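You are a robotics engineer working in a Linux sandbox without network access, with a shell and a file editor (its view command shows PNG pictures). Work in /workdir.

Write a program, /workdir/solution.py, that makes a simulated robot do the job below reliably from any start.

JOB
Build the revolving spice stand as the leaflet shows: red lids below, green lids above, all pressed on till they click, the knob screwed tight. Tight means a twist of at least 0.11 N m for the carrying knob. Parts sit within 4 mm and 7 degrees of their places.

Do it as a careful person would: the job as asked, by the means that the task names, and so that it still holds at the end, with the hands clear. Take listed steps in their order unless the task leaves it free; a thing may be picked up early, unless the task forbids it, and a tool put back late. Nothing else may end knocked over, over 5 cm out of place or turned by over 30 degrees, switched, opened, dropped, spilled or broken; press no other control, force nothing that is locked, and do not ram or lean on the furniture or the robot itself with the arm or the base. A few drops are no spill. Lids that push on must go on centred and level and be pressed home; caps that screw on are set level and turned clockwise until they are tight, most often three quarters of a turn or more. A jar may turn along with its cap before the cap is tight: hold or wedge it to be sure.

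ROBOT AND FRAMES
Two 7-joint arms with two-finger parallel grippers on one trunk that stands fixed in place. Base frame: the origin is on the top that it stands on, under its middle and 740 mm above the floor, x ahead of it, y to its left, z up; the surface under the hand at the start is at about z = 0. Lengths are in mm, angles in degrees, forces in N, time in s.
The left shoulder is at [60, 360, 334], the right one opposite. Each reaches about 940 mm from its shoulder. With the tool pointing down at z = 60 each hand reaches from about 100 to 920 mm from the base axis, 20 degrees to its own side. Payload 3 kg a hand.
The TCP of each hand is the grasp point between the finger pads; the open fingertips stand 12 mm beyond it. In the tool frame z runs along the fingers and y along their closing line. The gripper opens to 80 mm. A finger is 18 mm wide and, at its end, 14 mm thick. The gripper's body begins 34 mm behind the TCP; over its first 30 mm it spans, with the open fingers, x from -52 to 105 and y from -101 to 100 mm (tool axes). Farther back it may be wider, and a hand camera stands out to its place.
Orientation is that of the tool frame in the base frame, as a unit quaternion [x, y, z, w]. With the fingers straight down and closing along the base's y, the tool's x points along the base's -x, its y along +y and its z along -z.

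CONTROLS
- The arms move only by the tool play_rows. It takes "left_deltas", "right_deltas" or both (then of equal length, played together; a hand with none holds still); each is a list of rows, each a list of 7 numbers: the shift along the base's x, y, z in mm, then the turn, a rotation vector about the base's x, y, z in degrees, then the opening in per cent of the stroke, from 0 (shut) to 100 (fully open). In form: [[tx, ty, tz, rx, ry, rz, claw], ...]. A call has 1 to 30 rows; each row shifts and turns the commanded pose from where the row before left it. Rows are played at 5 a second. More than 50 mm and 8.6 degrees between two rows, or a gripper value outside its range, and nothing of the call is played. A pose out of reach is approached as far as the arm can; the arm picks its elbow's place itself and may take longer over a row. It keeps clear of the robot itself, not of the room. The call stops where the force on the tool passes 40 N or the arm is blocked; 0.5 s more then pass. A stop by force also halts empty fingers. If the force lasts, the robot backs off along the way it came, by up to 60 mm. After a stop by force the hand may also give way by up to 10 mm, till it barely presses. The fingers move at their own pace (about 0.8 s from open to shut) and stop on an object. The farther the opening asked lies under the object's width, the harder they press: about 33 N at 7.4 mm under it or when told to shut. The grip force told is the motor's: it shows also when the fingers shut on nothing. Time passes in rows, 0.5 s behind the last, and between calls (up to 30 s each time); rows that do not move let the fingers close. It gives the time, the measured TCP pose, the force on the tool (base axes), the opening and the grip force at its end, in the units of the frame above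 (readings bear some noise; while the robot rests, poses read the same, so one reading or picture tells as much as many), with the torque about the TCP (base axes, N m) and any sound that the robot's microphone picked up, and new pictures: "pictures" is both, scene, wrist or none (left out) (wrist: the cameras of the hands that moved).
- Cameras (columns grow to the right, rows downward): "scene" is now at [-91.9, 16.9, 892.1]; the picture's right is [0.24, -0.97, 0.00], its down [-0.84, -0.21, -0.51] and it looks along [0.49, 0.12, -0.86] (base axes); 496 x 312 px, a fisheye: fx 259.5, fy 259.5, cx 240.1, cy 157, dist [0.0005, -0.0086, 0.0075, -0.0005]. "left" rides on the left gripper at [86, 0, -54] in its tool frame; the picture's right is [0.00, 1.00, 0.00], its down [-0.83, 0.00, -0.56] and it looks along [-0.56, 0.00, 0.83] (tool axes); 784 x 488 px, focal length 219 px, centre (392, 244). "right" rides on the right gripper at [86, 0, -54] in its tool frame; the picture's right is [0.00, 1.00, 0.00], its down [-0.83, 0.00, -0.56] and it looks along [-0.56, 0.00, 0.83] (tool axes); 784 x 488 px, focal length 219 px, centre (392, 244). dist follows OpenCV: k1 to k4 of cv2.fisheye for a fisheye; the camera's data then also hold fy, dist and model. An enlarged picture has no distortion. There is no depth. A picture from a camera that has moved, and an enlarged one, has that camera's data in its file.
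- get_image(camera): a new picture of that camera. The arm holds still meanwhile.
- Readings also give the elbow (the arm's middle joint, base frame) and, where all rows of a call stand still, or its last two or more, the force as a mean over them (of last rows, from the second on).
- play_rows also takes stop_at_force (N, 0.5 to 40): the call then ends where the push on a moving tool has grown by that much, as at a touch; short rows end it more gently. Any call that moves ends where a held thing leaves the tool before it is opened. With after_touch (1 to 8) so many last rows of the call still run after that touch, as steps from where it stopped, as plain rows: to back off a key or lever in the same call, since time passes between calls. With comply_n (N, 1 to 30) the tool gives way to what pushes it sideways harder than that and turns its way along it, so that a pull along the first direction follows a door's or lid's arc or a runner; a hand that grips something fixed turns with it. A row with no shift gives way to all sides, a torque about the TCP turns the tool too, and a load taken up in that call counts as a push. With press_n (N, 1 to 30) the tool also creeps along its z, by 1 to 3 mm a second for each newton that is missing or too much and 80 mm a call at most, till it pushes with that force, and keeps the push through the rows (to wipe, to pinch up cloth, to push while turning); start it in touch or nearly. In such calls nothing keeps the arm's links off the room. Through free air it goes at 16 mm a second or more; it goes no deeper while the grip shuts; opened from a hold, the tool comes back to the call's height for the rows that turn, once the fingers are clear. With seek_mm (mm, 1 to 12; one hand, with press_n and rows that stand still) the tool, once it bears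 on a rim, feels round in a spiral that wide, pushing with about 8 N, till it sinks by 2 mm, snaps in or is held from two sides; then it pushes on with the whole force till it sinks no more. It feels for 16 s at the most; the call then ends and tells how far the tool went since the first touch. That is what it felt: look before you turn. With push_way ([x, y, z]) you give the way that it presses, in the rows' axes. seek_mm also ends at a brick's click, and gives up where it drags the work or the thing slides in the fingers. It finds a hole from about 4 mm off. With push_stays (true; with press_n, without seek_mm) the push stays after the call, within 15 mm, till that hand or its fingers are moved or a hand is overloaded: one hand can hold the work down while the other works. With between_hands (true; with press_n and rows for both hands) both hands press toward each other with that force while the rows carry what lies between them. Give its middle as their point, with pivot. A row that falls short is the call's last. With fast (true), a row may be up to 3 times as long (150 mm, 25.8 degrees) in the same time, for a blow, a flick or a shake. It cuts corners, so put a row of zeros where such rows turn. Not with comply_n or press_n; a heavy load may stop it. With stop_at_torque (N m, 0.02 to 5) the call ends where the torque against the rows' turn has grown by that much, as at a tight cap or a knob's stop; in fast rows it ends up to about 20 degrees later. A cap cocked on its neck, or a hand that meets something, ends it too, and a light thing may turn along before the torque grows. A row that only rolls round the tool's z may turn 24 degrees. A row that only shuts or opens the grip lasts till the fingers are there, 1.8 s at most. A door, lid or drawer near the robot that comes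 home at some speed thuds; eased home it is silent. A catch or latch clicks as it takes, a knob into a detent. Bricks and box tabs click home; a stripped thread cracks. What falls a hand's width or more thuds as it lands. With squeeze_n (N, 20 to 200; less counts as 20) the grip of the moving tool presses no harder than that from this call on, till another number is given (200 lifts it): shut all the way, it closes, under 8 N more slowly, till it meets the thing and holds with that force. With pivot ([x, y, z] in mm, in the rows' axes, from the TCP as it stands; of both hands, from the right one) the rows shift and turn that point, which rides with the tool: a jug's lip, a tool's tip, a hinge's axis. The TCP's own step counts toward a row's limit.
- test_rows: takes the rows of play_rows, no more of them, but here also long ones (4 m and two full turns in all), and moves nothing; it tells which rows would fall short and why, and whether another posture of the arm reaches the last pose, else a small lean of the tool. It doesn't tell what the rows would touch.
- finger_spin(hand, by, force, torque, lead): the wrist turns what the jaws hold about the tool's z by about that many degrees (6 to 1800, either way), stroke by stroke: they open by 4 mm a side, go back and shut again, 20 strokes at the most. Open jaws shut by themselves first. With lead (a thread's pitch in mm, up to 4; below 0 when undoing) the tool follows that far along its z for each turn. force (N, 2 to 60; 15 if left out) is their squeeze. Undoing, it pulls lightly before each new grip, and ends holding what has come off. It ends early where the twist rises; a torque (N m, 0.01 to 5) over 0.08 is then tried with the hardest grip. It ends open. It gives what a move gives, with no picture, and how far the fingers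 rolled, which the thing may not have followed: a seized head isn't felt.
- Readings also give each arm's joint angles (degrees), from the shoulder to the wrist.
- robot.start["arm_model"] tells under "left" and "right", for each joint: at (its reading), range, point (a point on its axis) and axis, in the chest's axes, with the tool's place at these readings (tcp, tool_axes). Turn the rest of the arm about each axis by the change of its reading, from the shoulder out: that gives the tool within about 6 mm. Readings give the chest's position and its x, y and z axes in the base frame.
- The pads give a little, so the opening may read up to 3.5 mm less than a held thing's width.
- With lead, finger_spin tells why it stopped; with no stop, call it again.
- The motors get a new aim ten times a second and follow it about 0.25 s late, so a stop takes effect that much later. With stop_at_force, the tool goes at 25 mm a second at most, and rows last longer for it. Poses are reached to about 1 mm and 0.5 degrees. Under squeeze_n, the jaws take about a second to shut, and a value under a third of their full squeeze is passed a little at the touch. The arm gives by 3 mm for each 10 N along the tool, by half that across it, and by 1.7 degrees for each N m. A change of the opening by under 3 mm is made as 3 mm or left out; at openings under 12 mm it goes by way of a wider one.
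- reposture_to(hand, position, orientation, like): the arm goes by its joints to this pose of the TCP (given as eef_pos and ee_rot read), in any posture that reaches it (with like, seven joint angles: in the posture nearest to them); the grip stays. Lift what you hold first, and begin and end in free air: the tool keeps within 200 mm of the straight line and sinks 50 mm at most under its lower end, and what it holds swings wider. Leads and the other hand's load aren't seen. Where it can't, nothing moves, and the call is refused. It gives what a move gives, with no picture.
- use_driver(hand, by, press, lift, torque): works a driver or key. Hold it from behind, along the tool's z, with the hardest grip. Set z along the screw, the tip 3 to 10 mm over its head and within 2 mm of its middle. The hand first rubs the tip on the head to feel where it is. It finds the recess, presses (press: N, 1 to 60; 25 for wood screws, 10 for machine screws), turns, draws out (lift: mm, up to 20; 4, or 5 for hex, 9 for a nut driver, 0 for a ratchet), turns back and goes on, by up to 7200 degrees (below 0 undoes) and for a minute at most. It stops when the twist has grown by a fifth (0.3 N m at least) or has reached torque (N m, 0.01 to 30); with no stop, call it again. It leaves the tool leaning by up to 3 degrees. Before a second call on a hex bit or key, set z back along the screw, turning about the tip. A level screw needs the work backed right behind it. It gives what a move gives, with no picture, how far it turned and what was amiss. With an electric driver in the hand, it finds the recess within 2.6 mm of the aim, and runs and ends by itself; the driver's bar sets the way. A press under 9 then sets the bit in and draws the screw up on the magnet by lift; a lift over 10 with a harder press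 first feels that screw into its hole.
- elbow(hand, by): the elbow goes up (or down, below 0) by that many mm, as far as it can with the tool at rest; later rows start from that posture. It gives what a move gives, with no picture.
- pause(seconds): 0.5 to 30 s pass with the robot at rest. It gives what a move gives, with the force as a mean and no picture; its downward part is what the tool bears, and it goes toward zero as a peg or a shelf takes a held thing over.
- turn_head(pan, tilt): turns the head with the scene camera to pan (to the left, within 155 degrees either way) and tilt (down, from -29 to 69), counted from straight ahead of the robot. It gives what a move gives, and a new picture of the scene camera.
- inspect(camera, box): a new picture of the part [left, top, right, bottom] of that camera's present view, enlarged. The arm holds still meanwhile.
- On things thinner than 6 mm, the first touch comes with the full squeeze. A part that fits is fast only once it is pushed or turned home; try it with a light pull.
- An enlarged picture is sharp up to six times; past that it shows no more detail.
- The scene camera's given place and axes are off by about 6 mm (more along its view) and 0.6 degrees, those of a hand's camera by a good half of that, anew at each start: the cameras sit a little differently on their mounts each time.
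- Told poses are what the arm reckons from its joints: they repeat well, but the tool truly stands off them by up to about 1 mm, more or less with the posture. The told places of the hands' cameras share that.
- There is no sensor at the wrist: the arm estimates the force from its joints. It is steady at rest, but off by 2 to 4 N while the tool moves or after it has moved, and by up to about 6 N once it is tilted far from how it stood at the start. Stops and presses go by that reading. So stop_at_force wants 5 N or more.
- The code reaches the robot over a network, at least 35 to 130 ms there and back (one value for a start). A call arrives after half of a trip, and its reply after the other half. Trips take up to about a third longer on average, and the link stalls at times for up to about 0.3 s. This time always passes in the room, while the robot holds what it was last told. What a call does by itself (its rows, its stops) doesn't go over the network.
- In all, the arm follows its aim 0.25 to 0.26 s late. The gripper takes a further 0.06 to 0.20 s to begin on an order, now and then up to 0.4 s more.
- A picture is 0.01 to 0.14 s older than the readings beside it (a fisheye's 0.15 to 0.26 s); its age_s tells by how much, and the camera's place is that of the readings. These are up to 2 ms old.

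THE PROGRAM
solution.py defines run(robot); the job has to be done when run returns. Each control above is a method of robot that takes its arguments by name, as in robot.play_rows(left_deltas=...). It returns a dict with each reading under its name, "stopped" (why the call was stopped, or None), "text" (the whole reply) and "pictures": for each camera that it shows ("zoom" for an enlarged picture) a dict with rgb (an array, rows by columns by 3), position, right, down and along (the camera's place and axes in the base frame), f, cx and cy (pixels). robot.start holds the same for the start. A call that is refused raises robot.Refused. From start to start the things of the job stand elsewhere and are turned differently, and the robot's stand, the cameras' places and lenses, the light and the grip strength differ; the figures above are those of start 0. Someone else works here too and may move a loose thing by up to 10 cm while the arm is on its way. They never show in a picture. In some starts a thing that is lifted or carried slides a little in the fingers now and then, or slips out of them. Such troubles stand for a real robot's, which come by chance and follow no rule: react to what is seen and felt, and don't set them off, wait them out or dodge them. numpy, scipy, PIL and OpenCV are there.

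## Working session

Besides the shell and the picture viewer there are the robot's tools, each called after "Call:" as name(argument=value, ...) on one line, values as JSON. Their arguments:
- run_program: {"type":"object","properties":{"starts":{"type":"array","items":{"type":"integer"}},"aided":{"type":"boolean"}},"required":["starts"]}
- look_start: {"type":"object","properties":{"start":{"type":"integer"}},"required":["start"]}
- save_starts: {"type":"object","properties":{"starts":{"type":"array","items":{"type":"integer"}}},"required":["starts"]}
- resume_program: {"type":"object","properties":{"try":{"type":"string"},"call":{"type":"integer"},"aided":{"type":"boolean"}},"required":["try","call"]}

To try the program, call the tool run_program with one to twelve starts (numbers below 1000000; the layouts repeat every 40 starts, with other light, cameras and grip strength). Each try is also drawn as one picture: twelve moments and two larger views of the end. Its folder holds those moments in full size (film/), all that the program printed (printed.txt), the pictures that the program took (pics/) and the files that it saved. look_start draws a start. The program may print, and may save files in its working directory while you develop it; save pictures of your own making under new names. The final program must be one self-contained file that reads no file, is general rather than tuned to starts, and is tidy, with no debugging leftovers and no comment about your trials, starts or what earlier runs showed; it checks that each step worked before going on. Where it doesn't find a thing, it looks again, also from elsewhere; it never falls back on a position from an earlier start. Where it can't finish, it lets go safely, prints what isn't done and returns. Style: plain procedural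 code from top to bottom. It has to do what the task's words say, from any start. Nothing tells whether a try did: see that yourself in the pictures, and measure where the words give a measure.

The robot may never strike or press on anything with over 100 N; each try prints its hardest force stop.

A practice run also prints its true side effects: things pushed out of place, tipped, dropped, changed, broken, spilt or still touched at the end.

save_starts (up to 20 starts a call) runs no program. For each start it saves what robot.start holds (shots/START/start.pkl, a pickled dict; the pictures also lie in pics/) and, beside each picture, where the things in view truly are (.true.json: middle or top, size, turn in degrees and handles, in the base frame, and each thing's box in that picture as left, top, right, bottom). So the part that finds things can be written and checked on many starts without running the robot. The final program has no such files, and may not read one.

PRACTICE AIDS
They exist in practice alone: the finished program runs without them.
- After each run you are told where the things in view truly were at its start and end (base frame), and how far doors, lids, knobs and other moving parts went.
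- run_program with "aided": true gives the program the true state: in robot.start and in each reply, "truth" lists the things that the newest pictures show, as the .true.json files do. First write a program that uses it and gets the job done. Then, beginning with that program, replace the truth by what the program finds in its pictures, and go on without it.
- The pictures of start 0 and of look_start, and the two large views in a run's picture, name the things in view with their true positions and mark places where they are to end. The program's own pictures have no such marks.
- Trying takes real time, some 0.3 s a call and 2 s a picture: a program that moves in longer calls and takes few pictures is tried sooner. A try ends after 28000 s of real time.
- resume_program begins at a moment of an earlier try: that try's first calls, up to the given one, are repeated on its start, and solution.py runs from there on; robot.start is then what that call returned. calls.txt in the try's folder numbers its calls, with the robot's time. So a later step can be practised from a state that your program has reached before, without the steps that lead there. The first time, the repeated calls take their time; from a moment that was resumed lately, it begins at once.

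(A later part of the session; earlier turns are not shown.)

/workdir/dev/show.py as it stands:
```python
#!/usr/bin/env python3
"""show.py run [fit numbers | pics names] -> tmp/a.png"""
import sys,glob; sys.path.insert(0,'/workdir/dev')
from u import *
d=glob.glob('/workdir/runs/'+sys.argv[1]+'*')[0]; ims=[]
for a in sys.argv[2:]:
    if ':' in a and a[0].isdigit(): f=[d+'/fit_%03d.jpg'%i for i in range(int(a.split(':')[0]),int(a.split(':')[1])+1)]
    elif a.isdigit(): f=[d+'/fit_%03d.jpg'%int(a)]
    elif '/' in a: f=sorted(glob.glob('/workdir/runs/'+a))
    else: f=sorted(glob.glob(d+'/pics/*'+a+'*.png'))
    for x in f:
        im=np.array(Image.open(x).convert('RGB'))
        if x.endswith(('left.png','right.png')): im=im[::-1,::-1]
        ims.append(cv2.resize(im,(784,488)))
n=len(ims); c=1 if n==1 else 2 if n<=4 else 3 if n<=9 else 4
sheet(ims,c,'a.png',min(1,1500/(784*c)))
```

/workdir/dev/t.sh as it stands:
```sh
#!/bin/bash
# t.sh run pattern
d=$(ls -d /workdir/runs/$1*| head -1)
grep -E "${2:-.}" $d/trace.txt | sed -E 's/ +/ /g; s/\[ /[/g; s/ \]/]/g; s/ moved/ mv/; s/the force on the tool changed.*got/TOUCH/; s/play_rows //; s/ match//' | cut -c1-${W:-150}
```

```bash
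cd /workdir; dev/t.sh 029_start1 'fit|survey' | head -6; W=210 dev/t.sh 029_start13 'PICK red|FAILED|TRUTH|LOWER red|fit .* red|heard|stopped|BUILT|reposture' | awk -F'[[ ]' '$2>255' | head -52; dev/show.py 029_start1 1:4
```

```text
[43 t=48] fit 1 carousel 0.40 p [489.87 -216.05 0.26] mv [0.87 -0.05 0.26] turn [0. -0. -45.12]
[47 t=53] fit 2 carousel 0.40 p [466.29 172.43 0.24] mv [-1.71 1.43 0.24] turn [0. -0. -28.07]
[50 t=56] fit 3 carousel 0.06 p [691.54 68.28 -0.01] mv [10.54 11.28 -0.01] turn [-0. 0. 33.17]
[56 t=65] fit 4 carousel 0.06 p [671.13 402.7 0.] mv [-0.87 3.7 0.] turn [-0. 0. -0.12]
[60 t=72] fit 5 carousel 0.04 p [6.49 662.01 0.01] mv [-5.51 5.01 0.01] turn [0. 0. 14.52]
[60 t=72] survey 10 walls [825. -723. 760.] axis [384. -42.] n 1 
[263 t=341] fit 55 red lid 1.00 p [397.06 -213.23 141.82] mv [-0.52 -0.46 0.53] turn [-0.03 -0.24 -0.]
[265 t=344] left {'stop_at_force': 6} p [397.0, -214.3, 96.7] F [-0.8, -1.0, 0.0] T [0.06, -0.31, 0.06] open 44.1 | stopped in row 4 (left hand): TOUCH
[265 t=344] LOWER red lid by 20 (6,) rel [-45.23 26.23 82.92] True lag 0.0
[266 t=346] left {'stop_at_force': 12} p [397.0, -213.6, 95.7] F [0.1, -0.8, -0.6] T [0.03, -0.27, 0.09] open 44.1 | heard: snap / stopped in row 3 (left hand): TOUCH
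[266 t=346] LOWER red lid by 20 (12,) rel [-45.23 26.9 81.92] True lag 0.0
[269 t=348] fit 56 red lid 0.97 p [396.85 -213.65 81.97] mv [1.57 -0.35 -0.03] turn [-0.01 -0.43 0.02]
[269 t=348] BUILT red lid 0 1
[269 t=348] PICK red lid right [150. 138. 0.] tilt 15 cpu 17
[276 t=363] fit 57 red lid 0.99 p [152.92 136.55 -0.11] mv [2.92 -1.45 -0.11] turn [-0. 0. 0.03]
[286 t=376] fit 60 red lid 0.96 p [415.8 -286.44 141.89] mv [0.34 0.48 0.4] turn [0.02 0.09 0.04]
[288 t=379] right {'stop_at_force': 6} p [419.2, -286.5, 98.1] F [-0.3, -0.6, 2.1] T [0.05, -0.15, -0.07] open 44.1 | stopped in row 4 (right hand): TOUCH
[288 t=379] LOWER red lid by 20 (6,) rel [-25.07 -46.8 82.39] True lag 0.0
[289 t=380] right {'stop_at_force': 12} p [418.6, -286.7, 97.2] F [-0.6, -0.6, 1.9] T [-0.07, -0.01, 0.1] open 44.1 | heard: snap / stopped in row 2 (right hand): TOUCH
[289 t=380] LOWER red lid by 20 (12,) rel [-25.69 -47.02 81.49] True lag 0.0
[292 t=382] fit 61 red lid 0.94 p [418.79 -286.16 81.46] mv [0.29 0.13 -0.54] turn [1.65 0.88 0.9]
[292 t=382] BUILT red lid 0 2
[292 t=382] PICK red lid left [201. -348. 0.] tilt 45 cpu 20
[299 t=398] fit 62 red lid 0.99 p [200.76 -347.39 0.11] mv [-0.24 0.61 0.11] turn [0. -0. -0.]
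[300 t=399] TRUTH unmatched jar lid [227. -332. 9.] tilt 0 d 30 hands [201. -348. 62.] [472. -360. 783.]
[301 t=402] left {'stop_at_force': 9} p [201.4, -348.6, 22.9] F [-0.3, -0.9, -1.1] T [0.17, 0.17, -0.12] open 62.1 | stopped in row 3 (left hand): TOUCH
[301 t=402] TRUTH unmatched jar lid [259. -314. 9.] tilt 0 d 67 hands [201. -349. 23.] [472. -360. 783.]
[301 t=402] FAILED the fingers met something at the red lid
[367 t=474] PICK red lid left [258. -315. 0.] tilt -15 cpu 24
[374 t=490] fit 72 red lid 1.00 p [257.36 -313.33 -0.23] mv [-0.64 1.67 -0.23] turn [0. 0. -0.2]
[384 t=504] fit 75 red lid 0.78 p [491.67 -264.94 142.58] mv [-0.1 -0.75 -0.5] turn [-0.1 0.09 0.25]
[386 t=507] left {'stop_at_force': 6} p [494.7, -256.6, 106.6] F [-0.5, 0.6, -1.3] T [-0.15, -0.02, -0.14] open 44.4 | stopped in row 3 (left hand): TOUCH
[386 t=507] LOWER red lid by 20 (6,) rel [51.64 -16.61 91.58] True lag 0.0
[387 t=509] left {'stop_at_force': 12} p [496.0, -257.1, 105.1] F [-0.1, -0.5, -0.4] T [-0.08, 0.04, -0.16] open 44.4 | stopped in row 4 (left hand): TOUCH
[387 t=509] LOWER red lid by 20 (12,) rel [52.86 -17.16 90.08] True lag 0.0
[388 t=510] left {'stop_at_force': 20} p [498.6, -258.8, 102.8] F [-0.4, 0.4, 0.4] T [-0.07, 0.07, -0.08] open 44.4 | stopped in row 4 (left hand): TOUCH
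[388 t=510] TRUTH unmatched jar lid [470. -194. 92.] tilt 3 d 13 hands [499. -259. 103.] [472. -360. 783.]
[388 t=510] LOWER red lid by 20 (20,) rel [55.68 -19.08 87.77] True lag 0.0
[389 t=512] TRUTH unmatched spice jar [494. -268. 57.] tilt 9 d 13 hands [502. -262. 100.] [472. -360. 784.]
[389 t=512] LOWER red lid by 20 (28,) rel [59.46 -22.6 85.17] False lag 0.0
[391 t=515] TRUTH unmatched jar lid [565. -193. 9.] tilt 180 d 106 hands [498. -259. 142.] [472. -360. 783.]
[391 t=515] FAILED the left hand stopped short: None
[465 t=599] fit 86 red lid 0.06 p [495.3 -258.41 79.01] mv [5.33 6.03 -2.99] turn [0.17 -0.03 -0.06]
[465 t=599] PICK red lid left [567. -195. 0.] tilt 0 cpu 30
[469 t=606] fit 87 red lid 0.97 p [563.78 -193.27 1.46] mv [-3.22 1.73 1.46] turn [-0. 0. -0.17]
[479 t=618] fit 90 red lid 0.95 p [489.67 -263.66 140.97] mv [1.43 -0.15 0.79] turn [-0.01 0.93 -0.]
[481 t=621] left {'stop_at_force': 6} p [490.6, -265.2, 107.6] F [0.0, 1.4, 0.7] T [-0.15, -0.18, -0.16] open 44.7 | stopped in row 4 (left hand): TOUCH
[481 t=621] LOWER red lid by 20 (6,) rel [48.03 -25.18 92.65] True lag 0.0
[482 t=622] left {'stop_at_force': 12} p [490.5, -265.2, 106.9] F [1.1, 1.0, 0.8] T [-0.19, 0.05, -0.24] open 44.7 | stopped in row 4 (left hand): TOUCH
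[482 t=622] LOWER red lid by 20 (12,) rel [47.92 -25.25 91.95] True lag 0.0
[483 t=624] left {'stop_at_force': 20} p [491.3, -265.4, 105.5] F [0.6, -1.7, 2.6] T [0.11, 0.07, -0.03] open 44.7 | stopped in row 4 (left hand): TOUCH
[483 t=624] LOWER red lid by 20 (20,) rel [48.7 -25.47 90.55] True lag 0.0
[484 t=625] left {'stop_at_force': 28} p [492.3, -267.1, 105.1] F [-0.9, 0.0, 3.1] T [0.02, -0.06, -0.03] open 44.7 | stopped in row 4 (left hand): TOUCH
[484 t=625] LOWER red lid by 20 (28,) rel [49.76 -27.24 90.14] True lag 0.0
[486 t=627] FAILED the red lid did not click
[557 t=705] fit 101 red lid 0.42 p [492.29 -263.08 84.93] mv [0.78 1.46 2.93] turn [-1.72 2.84 -1.42]
[557 t=705] FAILED no red lid is to be seen
[558 t=706] TRUTH unmatched jar lid [488. -264. 101.] tilt 180 d 43 hands [472. 360. 784.] [490. -265. 156.]
```

View /workdir/tmp/a.png

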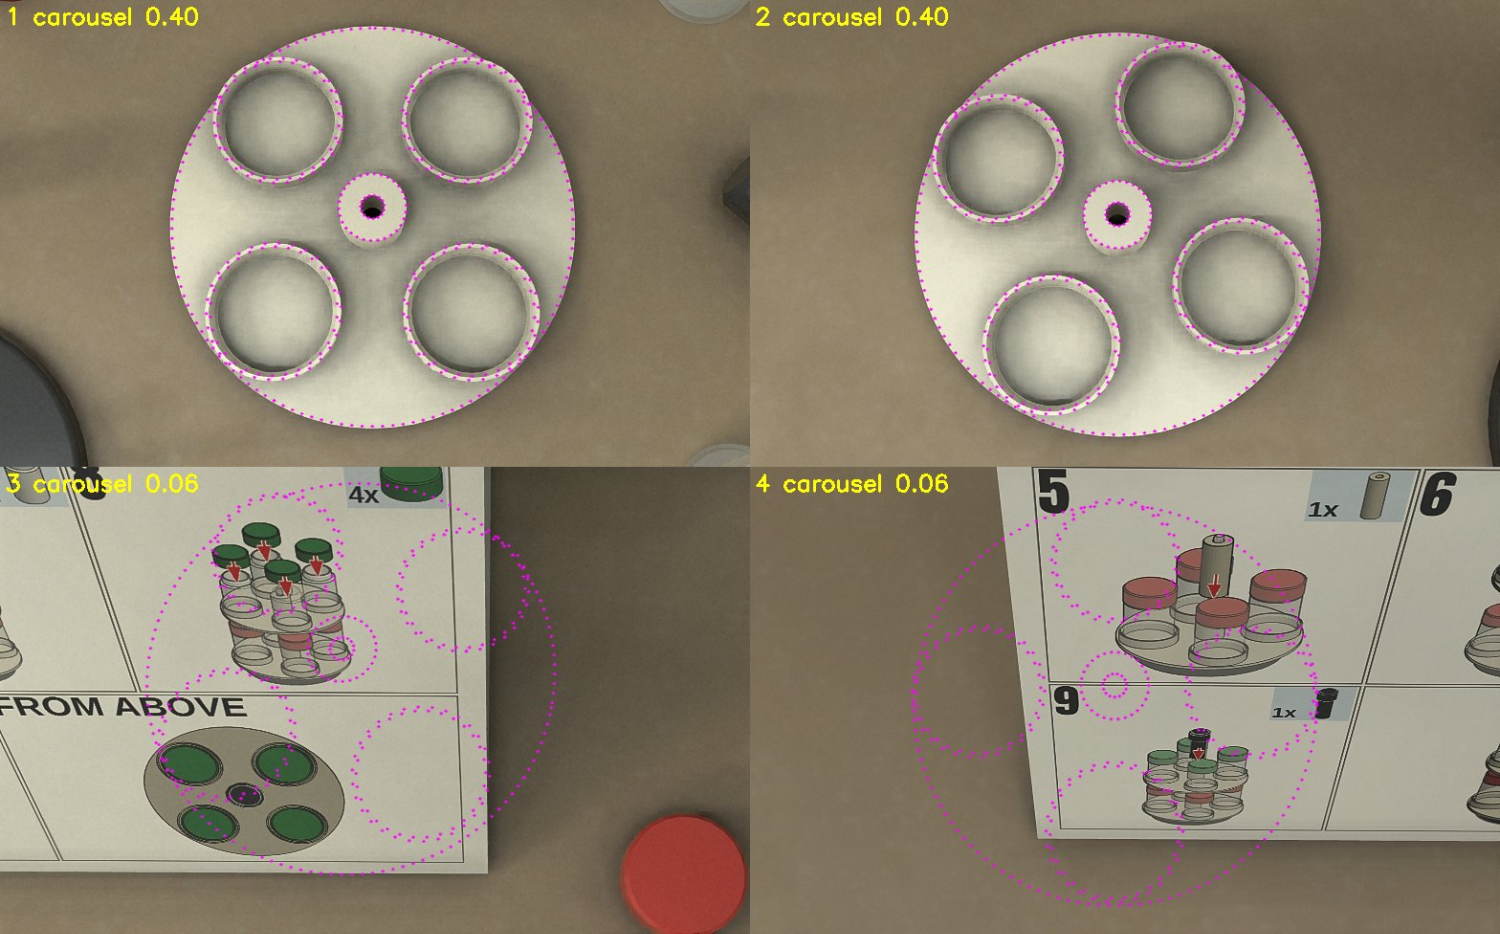

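```bash
cd /workdir && wc -l src/*.py && cat build.sh && cat src/00_head.py src/05_parts.py src/10_geometry.py src/20_robot.py
```

```text
   31 src/00_head.py
   41 src/05_parts.py
   90 src/10_geometry.py
  102 src/20_robot.py
  143 src/30_room.py
  233 src/40_vision.py
  215 src/50_survey.py
  214 src/60_handling.py
  221 src/70_steps.py
   62 src/80_begin.py
 1352 total
#!/bin/bash
# build.sh [experiment.py [state.pkl]]
cd /workdir
if [ -z "$1" ]; then cat src/*.py > solution.py; exit; fi
cat src/*.py dev/dbg.py > solution.py
if [ -n "$2" ]; then python3 -c "
import sys,base64,zlib
print('BLOB=%r'%base64.b64encode(zlib.compress(open('$2','rb').read())))" >> solution.py; fi
cat $1 >> solution.py
python3 -c "import ast;ast.parse(open('solution.py').read())"
"""Builds the revolving spice stand in the order of its leaflet.

Units are mm, degrees and N. A part is a dict with its kind, the middle of its
underside p and its rotation R (z along its axis), both in the base frame.
"""
import cv2
import numpy as np
from scipy import ndimage
from scipy.optimize import least_squares
from scipy.spatial import cKDTree
from scipy.spatial.transform import Rotation

SIDE = {'left': 1, 'right': -1}
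OTHER = {'left': 'right', 'right': 'left'}
UP = np.array([0.0, 0.0, 1.0])
STROKE = 80.0
JOINT_RANGE = np.array([[-164, 164], [-99, 99], [-164, 164], [6, 174],
                        [-164, 164], [-33, 179], [-209, 119]], float)
PARKED = np.array([0, -25, 0, 85, 0, 90, -45], float)

state = {}


class Failed(Exception):
    """A step that went wrong, so that the table has to be looked over again."""


class Blocked(Failed):
    """A plan that proved impossible before anything was touched."""


# ------------------------------------------------------------------- parts

# Profiles (radius, height) from the middle of the underside to the middle of the top.
LID = [(0, 0), (22.67, 0), (22.67, 16.5), (21.2, 18), (0, 18)]
PROFILE = {
    'foot': [(0, 0), (67.7, 0), (67.7, 9.3), (66, 11), (0, 11)],
    'rod': [(0, 162), (3.95, 162), (2.96, 163), (0, 163)],
    'carousel': [(0, 0), (81.85, 0), (81.85, 4.2), (0, 4.2)],
    'jar': [(0, 2.2), (21.9, 2.2), (21.9, 56), (0, 56)],
    'red lid': LID,
    'green lid': LID,
    'spacer': [(0, 0), (11.95, 0), (11.95, 70), (0, 70)],
    'knob': [(0, 0), (11.95, 0), (11.95, 52.5), (15.8, 56.3), (15.8, 74.1), (12.7, 77.2), (0, 77.2)],
}
RADIUS = {kind: max(r for r, _ in profile) for kind, profile in PROFILE.items()}
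HEIGHT = {kind: profile[-1][1] for kind, profile in PROFILE.items()} | {'carousel': 30.0, 'jar': 68.0}
COUNT = {'carousel': 2, 'red lid': 4, 'green lid': 4, 'knob': 1, 'spacer': 1, 'jar': 8}

CUP_CIRCLE, CUP_OUTSIDE, CUP_INSIDE, CUP_RIM, CUP_FLOOR = 54.0, 26.15, 24.65, 16.0, 4.2
HUB, BORE = 12.95, 4.5
CUPS = CUP_CIRCLE * np.array([[1, 0, 0], [0, 1, 0], [-1, 0, 0], [0, -1, 0]])
ROD_TOP, TIER = 163.0, 100.0

# Height of each part's underside in the lower tier; the upper one stands TIER higher.
SEAT = {'foot': 0.0, 'carousel': 20.0, 'jar': 24.2, 'red lid': 82.0, 'green lid': 82.0, 'spacer': 50.0, 'knob': 50.0}

# The parts as solid cylinders: radius, lowest and highest z, and the x and y of the axis.
PIECES = {kind: [(RADIUS[kind], 0, HEIGHT[kind], 0, 0)] for kind in PROFILE} | {
    'foot': [(68, 0, 11, 0, 0), (21, 11, 20, 0, 0), (4, 20, ROD_TOP, 0, 0)],
    'carousel': [(82, 0, CUP_FLOOR, 0, 0), (HUB, 0, 30, 0, 0), *((CUP_OUTSIDE, 0, CUP_RIM, x, y) for x, y, _ in CUPS)],
    'jar': [(22, 0, 56, 0, 0), (18.4, 56, 68, 0, 0)],
    'rod': [(4, ROD_TOP - 2, ROD_TOP, 0, 0)],
    'knob': [(12, 0, 54, 0, 0), (16, 54, 77, 0, 0)],
}

# Weights on the logarithms of red, green and blue that make a part brighter than its ground.
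TINT = {'foot': (-1, -0.2, 0.7), 'knob': (-1, -0.2, 0.7), 'rod': (0.33, 0.33, 0.33),
        'carousel': (0.2, 0.3, 0.5), 'spacer': (-0.3, 0.3, 0.8), 'jar': (-1.2, 0.15, 1.65),
        'red lid': (1, -0.7, -0.3), 'green lid': (-1, 1, 0)}


# ---------------------------------------------------------------- geometry

def unit(v):
    return v / np.maximum(np.linalg.norm(v, axis=-1, keepdims=True), 1e-9)


def about(axis, angle):
    """Rotation by an angle about x (0), y (1) or z (2)."""
    c, s = np.cos(np.radians(angle)), np.sin(np.radians(angle))
    i, j = (axis + 1) % 3, (axis + 2) % 3
    R = np.eye(3)
    R[i, i], R[i, j], R[j, i], R[j, j] = c, -s, s, c
    return R


def turn_of(R):
    return Rotation.from_matrix(R).as_rotvec(degrees=True)


def turned(vector):
    return Rotation.from_rotvec(vector, degrees=True).as_matrix()


def level(angle):
    """Level unit vector(s) at these angles from the x axis."""
    a = np.radians(angle)
    return np.stack([np.cos(a), np.sin(a), 0 * a], -1)


def bearing(v):
    return np.degrees(np.arctan2(v[..., 1], v[..., 0]))


def lean(axis):
    """Angle of a unit vector from straight up."""
    return np.degrees(np.arccos(np.clip(axis[2], -1, 1)))


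def apart(a, b):
    return float(np.linalg.norm((a - b)[:2]))


def pointing(yaw, tilt=0.0):
    """Tool rotation, fingers down. The camera looks toward yaw; a tilt raises it."""
    return about(2, yaw) @ about(1, 180 + tilt)


# -------------------------------------------------------------- kinematics

def shoulder(hand):
    return np.array([60.0, 360.0 * SIDE[hand], 334.0])


def forward(hand, q):
    """Tool position and rotation, elbow and wrist at these joint readings."""
    s = -SIDE[hand]
    R = about(2, s * q[0]) @ about(1, q[1]) @ about(2, s * q[2])
    elbow = shoulder(hand) + R @ [82.5, 0, 316]
    R = R @ about(1, q[3])
    wrist = elbow + R @ [-82.5, 0, 384]
    R = R @ about(2, s * q[4]) @ about(1, q[5])
    return wrist + R @ [-88, 0, 207], R @ about(2, s * q[6]), elbow, wrist


def posture(hand, p, R):
    """Joints that reach a pose with the elbow upright and room to spare, or None."""
    s = -SIDE[hand]
    q7 = np.arange(-195.0, 106.0)
    x6 = level(-s * q7) @ R.T
    y6 = np.cross(R[:, 2], x6)
    span = p - 207 * R[:, 2] + 88 * x6 - shoulder(hand)
    length = np.linalg.norm(span, axis=1)
    upper, fore = np.hypot(316, 82.5), np.hypot(384, 82.5)
    at_elbow = np.clip((upper ** 2 + fore ** 2 - length ** 2) / (2 * upper * fore), -1, 1)
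    at_shoulder = np.clip((upper ** 2 + length ** 2 - fore ** 2) / (2 * upper * length), -1, 1)
    q1 = bearing(span)
    q2 = np.arccos(span[:, 2] / length) - np.arccos(at_shoulder) - np.arctan2(82.5, 316)
    q4 = np.pi - np.arccos(at_elbow) + np.arctan2(82.5, 316) + np.arctan2(82.5, 384)
    forearm = level(q1) * np.sin(q2 + q4)[:, None] + UP * np.cos(q2 + q4)[:, None]
    y4 = level(q1 + 90)
    q5 = np.arctan2((np.cross(y4, y6) * forearm).sum(1), (y4 * y6).sum(1))
    q6 = np.arctan2(-(forearm * x6).sum(1), forearm @ R[:, 2])
    q = np.stack([s * q1, *np.degrees([q2, 0 * q2, q4, s * q5, q6]), q7], 1)
    good = ((q > JOINT_RANGE[:, 0] + 3) & (q < JOINT_RANGE[:, 1] - 3)).all(1)
    good &= (length < upper + fore - 15) & (abs(q[:, 0]) < 125) & (abs(q[:, 4]) < 110)
    miss = abs((forearm * y6).sum(1))
    good &= miss < 0.012
    return q[np.where(good, miss + abs(q5) / 30, 1).argmin()] if good.any() else None


# ------------------------------------------------------------- robot calls

def call(control, **arguments):
    reply = getattr(state['robot'], control)(**arguments)
    state['now'].update(reply)
    return reply


def pose(hand):
    now = state['now']
    return (np.array(now[hand + '_eef_pos'], float),
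            Rotation.from_quat(now[hand + '_ee_rot']).as_matrix())


def joints(hand):
    return np.array(state['now'][hand + '_joint angles'], float)


def opening(hand):
    return state['now'][hand + '_opening']


def carried(hand):
    """The part that a hand holds, in the base frame, or None."""
    load = state['load'][hand]
    p, R = pose(hand)
    return load and {**load, 'p': p + R @ load['p'], 'R': R @ load['R']}


def take_up(hand, part):
    """Notes where a part sits in the hand."""
    p, R = pose(hand)
    state['load'][hand] = {'kind': part['kind'], 'p': (part['p'] - p) @ R, 'R': R.T @ part['R']}


def between(a, b, step=45.0, turn=8.0):
    """Poses on the straight way from pose a to pose b."""
    shift, spin = b[0] - a[0], turn_of(b[1] @ a[1].T)
    n = int(np.ceil(max(np.linalg.norm(shift) / step, np.linalg.norm(spin) / turn, 1)))
    return [(a[0] + shift * i / n, turned(spin * i / n) @ a[1]) for i in range(1, n + 1)]


def rows_for(hand, poses):
    """Rows through the poses, in the tenths that the robot plays, and the pose where they end."""
    p, R = state['aim'][hand]
    rows = []
    for next_p, next_R in poses:
        shift, turn = np.round(next_p - p, 1), np.round(turn_of(next_R @ R.T), 1)
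        rows.append([*shift.tolist(), *turn.tolist(), 100 * state['gap'][hand] / STROKE])
        p, R = p + shift, turned(turn) @ R
    return rows, (p, R)


def in_reach(hand, poses):
    stride = int(np.ceil(len(poses) / 30))
    rows = rows_for(hand, poses[::-1][::stride][::-1])[0]
    return 'fall short' not in call('test_rows', **{hand + '_deltas': rows})['text']


def play(hand, poses, may_stop=False, **options):
    """Moves through the poses and gives the last reply."""
    for i in range(0, len(poses), 30):
        rows, end = rows_for(hand, poses[i:i + 30])
        reply = call('play_rows', **{hand + '_deltas': rows}, **options)
        strayed = np.linalg.norm(pose(hand)[0] - end[0]) > 6
        state['aim'][hand] = pose(hand) if reply['stopped'] or strayed or 'press_n' in options else end
        if state['load'][hand] and opening(hand) < state['grip'][hand]['width'] - 8:
            state['load'][hand] = None
            raise Failed(f'the {hand} hand lost its load')
        if not may_stop and (reply['stopped'] or strayed):
            raise Failed(f"the {hand} hand stopped short: {reply['stopped']}")
        if reply['stopped']:
            break
    return reply


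def glide(hand, p, R=None, step=45.0, **options):
    aim = state['aim'][hand]
    return play(hand, between(aim, (p, aim[1] if R is None else R), step), **options)


def rise(hand, by, step=45.0, **options):
    return glide(hand, state['aim'][hand][0] + by * UP, step=step, **options)


def jaws(hand, gap, **options):
    state['gap'][hand] = float(np.clip(gap, 0, STROKE))
    return play(hand, [state['aim'][hand]], **options)


def reposture(hand, p, R, q):
    """Goes by the joints to a pose close by, which also sets the elbow upright."""
    try:
        reply = call('reposture_to', hand=hand, position=p.tolist(), like=q.tolist(),
                     orientation=Rotation.from_matrix(R).as_quat().tolist())
    except state['robot'].Refused:
        return
    state['aim'][hand] = pose(hand) if reply['stopped'] else (p, R)
    if reply['stopped']:
        raise Failed(f"the {hand} hand stopped short: {reply['stopped']}")
```

```bash
cd /workdir && cat src/30_room.py src/40_vision.py
```

```text
# ---------------------------------------------------------- keeping clear

# The hand as rounded boxes in the tool frame: middle, half sizes, corner radius about z.
HAND = np.array([[0, 0, -49, 20, 103, 15, 8], [0, 0, -82, 27, 104, 18, 15],
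                 [-41, 0, -64, 11, 18, 22, 0], [95, 0, -66, 21, 17, 21, 0],
                 [54, 0, -84, 26, 9, 12, 0], [0, 0, -180, 44, 44, 80, 44],
                 [0, -62, -140, 30, 30, 24, 22], [0, 75, -118, 12, 32, 14, 8]], float)
CORNERS = np.array([[x, y, z] for x in (-1, 1) for y in (-1, 1) for z in (-1, 1)], float)


def column(radius, low, high, x=0.0, y=0.0):
    """Points on the side and the ends of an upright cylinder."""
    def ring(r, z):
        return level(np.linspace(0, 360, int(0.8 * r) + 4, endpoint=False)) * r + [x, y, z]
    side = [ring(radius, z) for z in np.linspace(low, high, int((high - low) / 11) + 2)]
    ends = [ring(r, z) for r in np.arange(0, radius - 4, 10) for z in (low, high)]
    return np.concatenate(side + ends)


def points_of(part):
    return part['p'] + np.concatenate([column(*piece) for piece in PIECES[part['kind']]]) @ part['R'].T


def standing(without=None):
    return [part for part in state['loose'] + state['built'] if part is not without]


def obstacles(without=None):
    """Points on everything that stands on the table, the robot's own feet included."""
    own = [column(*piece, 60, y) for y in (360, -360) for piece in ((72, 0, 270), (115, 270, 400))]
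    own.append(column(48, 0, 500, -5, 0))
    return np.concatenate([state['furniture']] + own + [points_of(part) for part in standing(without)])


def box_gap(points, boxes):
    """Least distance from the points to rounded boxes, below zero inside one."""
    least, points = 30.0, np.ascontiguousarray(points.T)
    for box in boxes:
        d = abs(points - box[:3, None]) - box[3:6, None]
        x, y, z = d[:, (d < 30).all(0)]
        x, y = x + box[6], y + box[6]
        side = np.hypot(np.maximum(x, 0), np.maximum(y, 0)) + np.minimum(np.maximum(x, y), 0) - box[6]
        gaps = np.hypot(np.maximum(side, 0), np.maximum(z, 0)) + np.minimum(np.maximum(side, z), 0)
        least = gaps.min(initial=least)
    return least


def wall_gap(points):
    back, right, left = state['walls']
    return min(back - points[:, 0].max(), points[:, 1].min() - right, left - points[:, 1].max())


def hand_gap(p, R, gap, cloud, load=None):
    """Clearance of the hand, opened by gap, and of its load."""
    cloud = cloud[(abs(cloud[:, 0] - p[0]) < 300) & (abs(cloud[:, 1] - p[1]) < 300) & (cloud[:, 2] > p[2] - 130)]
    fingers = [[0, s * (gap / 2 + y), z, 10, wide, 11.5, 3]
               for s in (1, -1) for y, z, wide in ((7.5, 0.5, 7.5), (15, -22.5, 13.5))]
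    corners = p + (HAND[:, None, :3] + HAND[:, None, 3:6] * CORNERS).reshape(-1, 3) @ R.T
    least = min(box_gap((cloud - p) @ R, np.vstack([HAND, fingers])), wall_gap(corners), corners[:, 2].min())
    if load is not None:
        r, half = RADIUS[load['kind']], HEIGHT[load['kind']] / 2
        inside = ((cloud - p) @ R - load['p']) @ load['R']
        least = min(least, box_gap(inside, np.array([[0, 0, half, r, r, half, r]])))
    return least


def arm_gap(hand, q, cloud):
    """Clearance of the wrist and forearm."""
    p, R, elbow, wrist = forward(hand, q)
    axle = np.cross(R[:, 2], unit(p - 207 * R[:, 2] - wrist))
    balls = [(wrist, 70), (wrist + 65 * axle, 58), (wrist - 65 * axle, 58)]
    balls += [(wrist + f * (elbow - wrist), 72) for f in (0.25, 0.5)]
    cloud = cloud[cloud[:, 2] > min(c[2] for c, _ in balls) - 120]
    cloud = cloud[np.linalg.norm((cloud - shoulder(hand))[:, :2], axis=1) > 117]
    return min(min(np.linalg.norm(cloud - c, axis=1).min(initial=200), wall_gap(c[None]), c[2]) - r for c, r in balls)


def sweep(hand, q0, q1):
    """Joint sets on the way from q0 to q1, a row apart."""
    for n in range(max(1, int(abs(q1 - q0).max() / 12)), 200):
        way = [q0 + (q1 - q0) * i / n for i in range(n + 1)]
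        poses = [forward(hand, q) for q in way]
        if all(np.linalg.norm(a[0] - b[0]) < 44 and np.trace(a[1] @ b[1].T) > 1 + 2 * np.cos(np.radians(7.2))
               for a, b in zip(poses, poses[1:])):
            break
    return way[1:]


def raised(hand, p, R, height, pull):
    """A posture over p at that height, pulled toward the open table and drawn in or out as the arm needs."""
    p = p + pull * unit(([420, 220 * SIDE[hand], 0] - p) * [1, 1, 0])
    outward = unit((p - shoulder(hand)) * [1, 1, 0])
    for shift in (0, 30, -30, 60, -60, 100, -100):
        q = posture(hand, np.array([p[0], p[1], max(p[2], height)]) + shift * outward, R)
        if q is not None:
            return q
    return None


def routes(hand, p, R, q):
    """Ways to a pose that stay clear of everything, each as low as it can be."""
    cloud, load = obstacles(), state['load'][hand]
    here, q0 = state['aim'][hand], joints(hand)
    gap = max(opening(hand), state['gap'][hand])

    def room(q):
        return min(hand_gap(*forward(hand, q)[:2], gap, cloud, load), arm_gap(hand, q, cloud))

    wanted = min(20, room(q0) - 2, room(q) - 2)
    for pulls in ((0, 0), (150, 0), (0, 150), (150, 150)):
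        for height in (0, 150, 210, 270, 330, 400, 480):
            stops = [raised(hand, *end, height, pull) for end, pull in zip((here, (p, R)), pulls)
                     if end[0][2] < height - 10 or pull]
            stops = [q0] + [s for s in stops if s is not None] + [q]
            way = [step for a, b in zip(stops, stops[1:]) for step in sweep(hand, a, b)]
            if all(room(step) >= wanted for step in way[:-1:3] + way[1:-1:3] + way[2:-1:3]):
                poses = [forward(hand, step)[:2] for step in way[:-1]]
                yield [c for a, b in zip([here] + poses, poses + [(p, R)]) for c in between(a, b, 49, 8.3)]
                break


def travel(hand, p, R, then=(), q=None):
    """Goes round all obstacles to a pose, if the poses in then can follow. Tells whether it did."""
    q = posture(hand, p, R) if q is None else q
    for way in () if q is None else routes(hand, p, R, q):
        if in_reach(hand, way + list(then)):
            play(hand, way)
            if abs(joints(hand) - q).max() > 8:
                reposture(hand, p, R, q)
            return True
    return False


def park(hand):
    """Folds an arm up, out of the other one's way."""
    if abs(joints(hand) - PARKED)[[1, 3, 5]].max() < 8:
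        return
    p, R = forward(hand, PARKED)[:2]
    if not travel(hand, p, R, q=PARKED):
        rise(hand, max(0, 330 - pose(hand)[0][2]), may_stop=True)
        reposture(hand, p, R, PARKED)


# ------------------------------------------------------------------ seeing

MOUNT = np.array([86.0, 0.0, -54.0])
MOUNT_AXES = np.array([[0, -0.827, -0.562], [1, 0, 0], [0, -0.562, 0.827]])
ON_TABLE = (30, 30, 0.3, 0.02, 0.02, 30)
IN_HAND = (4, 0.7, 5, 1, 4, 3)
ON_STAND = (30, 30, 1, 0.5, 0.5, 30)
UNBOUND = (30, 30, 10, 2, 2, 30)


def corrected(hand, picture):
    """A picture with its camera's place put right and its colours as logarithms."""
    axes = np.stack([picture[k] for k in ('right', 'down', 'along')], 1)
    fix = state['camera fix'][hand]
    return {'eye': picture['position'] + axes @ fix[:3], 'axes': axes @ turned(fix[3:]),
            'f': picture['f'], 'middle': np.array([picture['cx'], picture['cy']]) - 0.5,
            'log': np.log(picture['rgb'].astype(np.float32) + 8)}


def project(picture, points):
    d = (points - picture['eye']) @ picture['axes']
    return picture['middle'] + picture['f'] * d[..., :2] / np.maximum(d[..., 2:], 1)


def sample(image, pixels):
    """Image values at the pixels; not a number outside it."""
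    pixels = pixels.astype(np.float32)
    return cv2.remap(image, pixels[..., 0], pixels[..., 1], cv2.INTER_LINEAR, borderValue=(np.nan,) * 4)


def look(hand, points, margin):
    """An enlarged picture of these points and what lies within margin of them."""
    p, R = pose(hand)
    fix = state['camera fix'][hand]
    axes = R @ MOUNT_AXES
    wide = {'eye': p + R @ MOUNT + axes @ fix[:3], 'axes': axes, 'f': state['focal'][hand],
            'middle': np.array([392.0, 244.0])}
    pixels = project(wide, (points[::3, None] + margin * 0.7 * CORNERS).reshape(-1, 3))
    low = np.clip(pixels.min(0), 0, [740, 450])
    high = np.clip(pixels.max(0), low + [40, 30], [784, 488])
    box = [int(v) for v in (*low, *high)]
    return corrected(hand, call('inspect', camera=hand, box=box)['pictures']['zoom'])


def screens(hand, part):
    """What may hide a part from a hand's camera, as (p, R, cylinders)."""
    p, R = pose(hand)
    fingers = [(r, low, high, 0, s * (opening(hand) / 2 + y))
               for s in (1, -1) for r, low, high, y in ((12, -12, 13, 7), (16, -36, -12, 15))]
    others = [other for other in state['loose'] + state['built'] + [carried(hand)]
              if other is not None and apart(other['p'], part['p']) < 200
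              and not (other['kind'] == part['kind'] and np.linalg.norm(other['p'] - part['p']) < 20)
              and not (part['kind'] == 'rod' and other['kind'] == 'foot')]
    return [(p, R, fingers)] + [(other['p'], other['R'], PIECES[other['kind']]) for other in others]


def hidden(eye, points, screens):
    """Which of the points lie behind a screen."""
    behind = np.zeros(len(points), bool)
    for p, R, cylinders in screens:
        ray = (points - eye) @ R
        last = 1 - 3 / np.linalg.norm(ray, axis=1)
        for radius, low, high, x, y in cylinders:
            start = (eye - p) @ R - [x, y, 0]
            enter, leave = np.sort(np.clip(([[low], [high]] - start[2]) / (ray[:, 2] + 1e-9), 0, last), 0)
            nearest = np.clip(-(ray[:, :2] @ start[:2]) / (np.square(ray[:, :2]).sum(1) + 1e-9), enter, leave)
            behind |= (leave > enter) & (np.linalg.norm(start[:2] + nearest[:, None] * ray[:, :2], axis=1) < radius)
    return behind


def circle(radius, middle, angles, sign=1):
    """Edge points with their tangents; the brighter side lies inside for sign 1."""
    return np.hstack([radius * level(angles) + middle, sign * level(angles + 90)])


def edges(kind, eye):
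    """Points and tangents of the edges that a part shows to an eye in its own frame."""
    if kind == 'rod':
        return np.concatenate([circle(r, z * UP, np.arange(0, 360, 6.0)) for r, z in PROFILE[kind][1:3]])
    profile = np.array(PROFILE[kind], float)
    run = unit(np.diff(profile, axis=0))
    toward = bearing(eye)
    facing = profile[:-1, 0] * run[:, 1] + run[:, 0] * (eye[2] - profile[:-1, 1])
    seen = np.degrees(np.arccos(np.clip(facing / np.maximum(run[:, 1] * np.hypot(*eye[:2]), 1e-6), -1, 1)))
    spacing = np.clip(RADIUS[kind] / 20, 0.3, 2)
    found = []
    for j, (r, z) in enumerate(profile[:-1]):
        if run[j, 1] > 0.99 and 0 < seen[j] < 180:
            z_along = np.arange(z + 1, profile[j + 1, 1] - 0.5, spacing * 1.5)[:, None]
            for s in (1, -1):
                found.append(np.hstack([r * level(toward + s * seen[j]) + UP * z_along, s * UP + 0 * z_along]))
        convex = j and run[j - 1, 0] * run[j, 1] > run[j - 1, 1] * run[j, 0]
        if convex:
            angles = np.arange(-180, 180, np.degrees(spacing / r))
            below, above = abs(angles) < seen[j - 1], abs(angles) < seen[j]
            if kind in ('spacer', 'jar') and j == 2:
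                below, above = below & False, above & (abs(angles) < 115) if kind == 'jar' else above
            found.append(circle(r, z * UP, toward + angles[above & ~below]))
            found.append(circle(r, z * UP, toward + angles[below & ~above], -1))
    if kind in ('carousel', 'spacer'):
        found.append(circle(BORE, HEIGHT[kind] * UP, np.arange(0, 360, 12.0), -1))
    if kind == 'jar':
        found += [circle(17.45, 68 * UP, np.arange(0, 360, 3.0)), circle(15.9, 68 * UP, np.arange(0, 360, 3.0), -1),
                  circle(18.4, 58 * UP, toward + np.arange(-80, 80, 3.0), -1)]
    if kind == 'carousel':
        found.append(circle(HUB, 30 * UP, np.arange(0, 360, 6.0)))
        for place in CUPS + CUP_RIM * UP:
            found.append(circle(CUP_OUTSIDE, place, np.arange(0, 360, 6.0)))
            found.append(circle(CUP_INSIDE, place, np.arange(3, 360, 6.0), -1))
    return np.concatenate(found)


def outline(picture, kind, p, R):
    """A part's edge points, their pixels, and the image directions toward the darker side."""
    found = edges(kind, (picture['eye'] - p) @ R)
    own = [(r - 1, low, high - 0.5, x, y) for r, low, high, x, y in PIECES[kind][1:] if kind == 'carousel']
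    in_view = ~hidden(picture['eye'], p + found[:, :3] @ R.T, picture['screens'] + [(p, R, own)])
    found = found[in_view] if in_view.sum() > 20 else found
    points = p + found[:, :3] @ R.T
    pixels = project(picture, points)
    along = unit(project(picture, points + 0.1 * found[:, 3:] @ R.T) - pixels)
    return points, pixels, np.stack([-along[:, 1], along[:, 0]], 1)


def slopes(picture, kind, blur):
    """How steeply the part's tint changes across and down the picture, as the height of a step."""
    tint = cv2.GaussianBlur(picture['log'] @ np.float32(TINT[kind]), (0, 0), blur)
    return np.dstack(np.gradient(tint)[::-1]) * np.float32(2.5 * blur)


def step_at(slope, kind, pixels, normals):
    fall = -np.nan_to_num((sample(slope, pixels) * normals).sum(-1))
    return abs(fall) if kind == 'rod' else fall


def swung(part, angles, axis=UP, pivot=None):
    """The part, turned by each of the angles about an axis."""
    pivot = part['p'] if pivot is None else pivot
    return [(pivot + T @ (part['p'] - pivot), T @ part['R']) for T in (turned(angle * axis) for angle in angles)]


def fit(picture, part, freedom, search, guesses=None, frame=np.eye(3)):
    """Fits a part's edges to a picture. Gives the part as seen, with the share of edges that match.

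    It is first sought within search of each guess (p, R), then fitted finely;
    freedom tells how readily it is shifted and turned along the axes of frame.
    """
    kind = part['kind']
    scale = picture['f'] / np.linalg.norm(part['p'] + part['R'][:, 2] * HEIGHT[kind] * 0.8 - picture['eye'])
    pitch = np.clip(search / 10, 0.2, max(1.0, search / 30))
    slope = slopes(picture, kind, max(1.0, 0.6 * pitch * scale))
    line = np.arange(-search, search + 0.01, pitch)
    across = np.argsort(freedom[:3], kind='stable')[1:]
    shifts = np.stack(np.meshgrid(line, line), -1).reshape(-1, 2) @ frame[:, across].T
    best = -np.inf
    for p_try, R_try in guesses or [(part['p'], part['R'])]:
        points, _, normals = outline(picture, kind, p_try, R_try)
        some = slice(None, None, len(points) // 150 + 1)
        steps = step_at(slope, kind, project(picture, points[some] + shifts[:, None]), normals[some])
        score = np.tanh(steps / 0.12).mean(1)
        if score.max() > best:
            best, p, R = score.max(), p_try + shifts[score.argmax()], R_try

    slope = slopes(picture, kind, max(1.0, 0.2 * scale))
    p0, R0 = p, R
    for reach in (0.4, 0.3, 0.3) if kind == 'rod' else (2.0, 1.5, 1.0, 0.7, 0.7):
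        points, pixels, normals = outline(picture, kind, p, R)
        offsets = np.linspace(-1, 1, 25) * max(reach * scale, 2.0)
        steps = step_at(slope, kind, pixels[:, None] + normals[:, None] * offsets[:, None], normals[:, None])
        peak = (steps * np.exp(-np.linspace(-1, 1, 25) ** 2))[:, 1:-1].argmax(1) + 1
        before, top, after = (steps[np.arange(len(peak)), peak + i] for i in (-1, 0, 1))
        between_samples = np.clip(0.5 * (after - before) / np.maximum(2 * top - before - after, 1e-6), -1, 1)
        miss = (offsets[peak] + between_samples * (offsets[1] - offsets[0])) / scale
        strength = np.clip(top / 0.06 - 0.3, 0, 1) * (top >= np.maximum(before, after) * 0.98)
        pull = np.stack([((project(picture, points + 0.1 * e) - pixels) * normals).sum(1) for e in np.eye(3)], 1)
        pull /= 0.1 * scale
        J = np.hstack([pull @ frame, np.radians(np.cross(points - p, pull) @ frame)])
        done = np.concatenate([(p - p0) @ frame, turn_of(R @ R0.T) @ frame])
        prior, move = np.diag(1 / np.square(freedom)), np.zeros(6)
        for _ in range(4):
            weight = strength / (1 + ((miss - J @ move) / (0.25 * reach)) ** 2) * 2000 / len(miss)
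            move = np.linalg.solve(J.T @ (J * weight[:, None]) + prior, J.T @ (weight * miss) - prior @ done)
        p, R = p + frame @ move[:3], turned(frame @ move[3:]) @ R
    inside = ~np.isnan(sample(slope, pixels[None])[0, :, 0])
    match = (strength * (abs(miss - J @ move) < max(0.55 * reach, 0.8 / scale))).sum() / max(inside.sum(), 0.6 * len(miss))
    return {**part, 'p': p, 'R': R, 'match': match}


def picture_of(hand, part, margin):
    outside = np.concatenate([column(*piece) for piece in PIECES[part['kind']] if piece[0] > 4 or part['kind'] == 'rod'])
    return {**look(hand, part['p'] + outside @ part['R'].T, margin), 'screens': screens(hand, part)}


def inspect_part(hand, part, freedom, search, guesses=None, frame=np.eye(3)):
    return fit(picture_of(hand, part, search + 3), part, freedom, search, guesses, frame)


def calibrate(hand):
    """Finds how the camera really sits on the hand, from several views of one carousel."""
    carousels = [part for part in state['loose'] if part['kind'] == 'carousel']
    if not carousels:
        raise Failed('no carousel is to be seen')
    carousel = min(carousels, key=lambda part: abs(apart(part['p'], shoulder(hand)) - 480) + part['p'][0] / 2)
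    park(OTHER[hand])
    marks = np.vstack([CUPS + CUP_RIM * UP, 30 * UP])
    heading = bearing(carousel['p'] - shoulder(hand))
    views = []
    for yaw, side in ((70, 60), (0, -70), (-70, 60), (-140, -60), (-35, 0), (35, 0)):
        R = pointing(heading + SIDE[hand] * yaw)
        for height in (170, 230, 300):
            p = carousel['p'] + R @ [20, side, -height] - [30, 0, 0]
            if len(views) < 4 and hand_gap(p, R, STROKE, obstacles()) > 15 and travel(hand, p, R):
                picture = picture_of(hand, carousel, 17)
                seen = fit(picture, carousel, UNBOUND, 14, swung(carousel, (-3, 0, 3)))
                if seen['match'] > 0.4:
                    eye, axes = picture['eye'], picture['axes']
                    views.append((eye, axes, (seen['p'] + marks @ seen['R'].T - eye) @ axes))
                break

    def misses(x):
        true = [x[6], x[7], 0] + marks @ about(2, x[8]).T
        apart_from_true = [eye + (x[:3] + local @ turned(x[3:6]).T) @ axes.T - true for eye, axes, local in views]
        return np.concatenate([np.ravel(apart_from_true), x[:3] * 0.15, x[3:6] * 1.5])

    if len(views) < 3:
        raise Failed(f'the {hand} camera did not see a carousel well enough')
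    result = least_squares(misses, [0, 0, 0, 0, 0, 0, *carousel['p'][:2], bearing(carousel['R'][:, 0])])
    if abs(result.fun[:-6]).max() > 2:
        raise Failed(f'the views of the {hand} camera do not agree')
    state['camera fix'][hand] = state['camera fix'][hand] + result.x[:6]
    state['calibrated'].append(hand)
```

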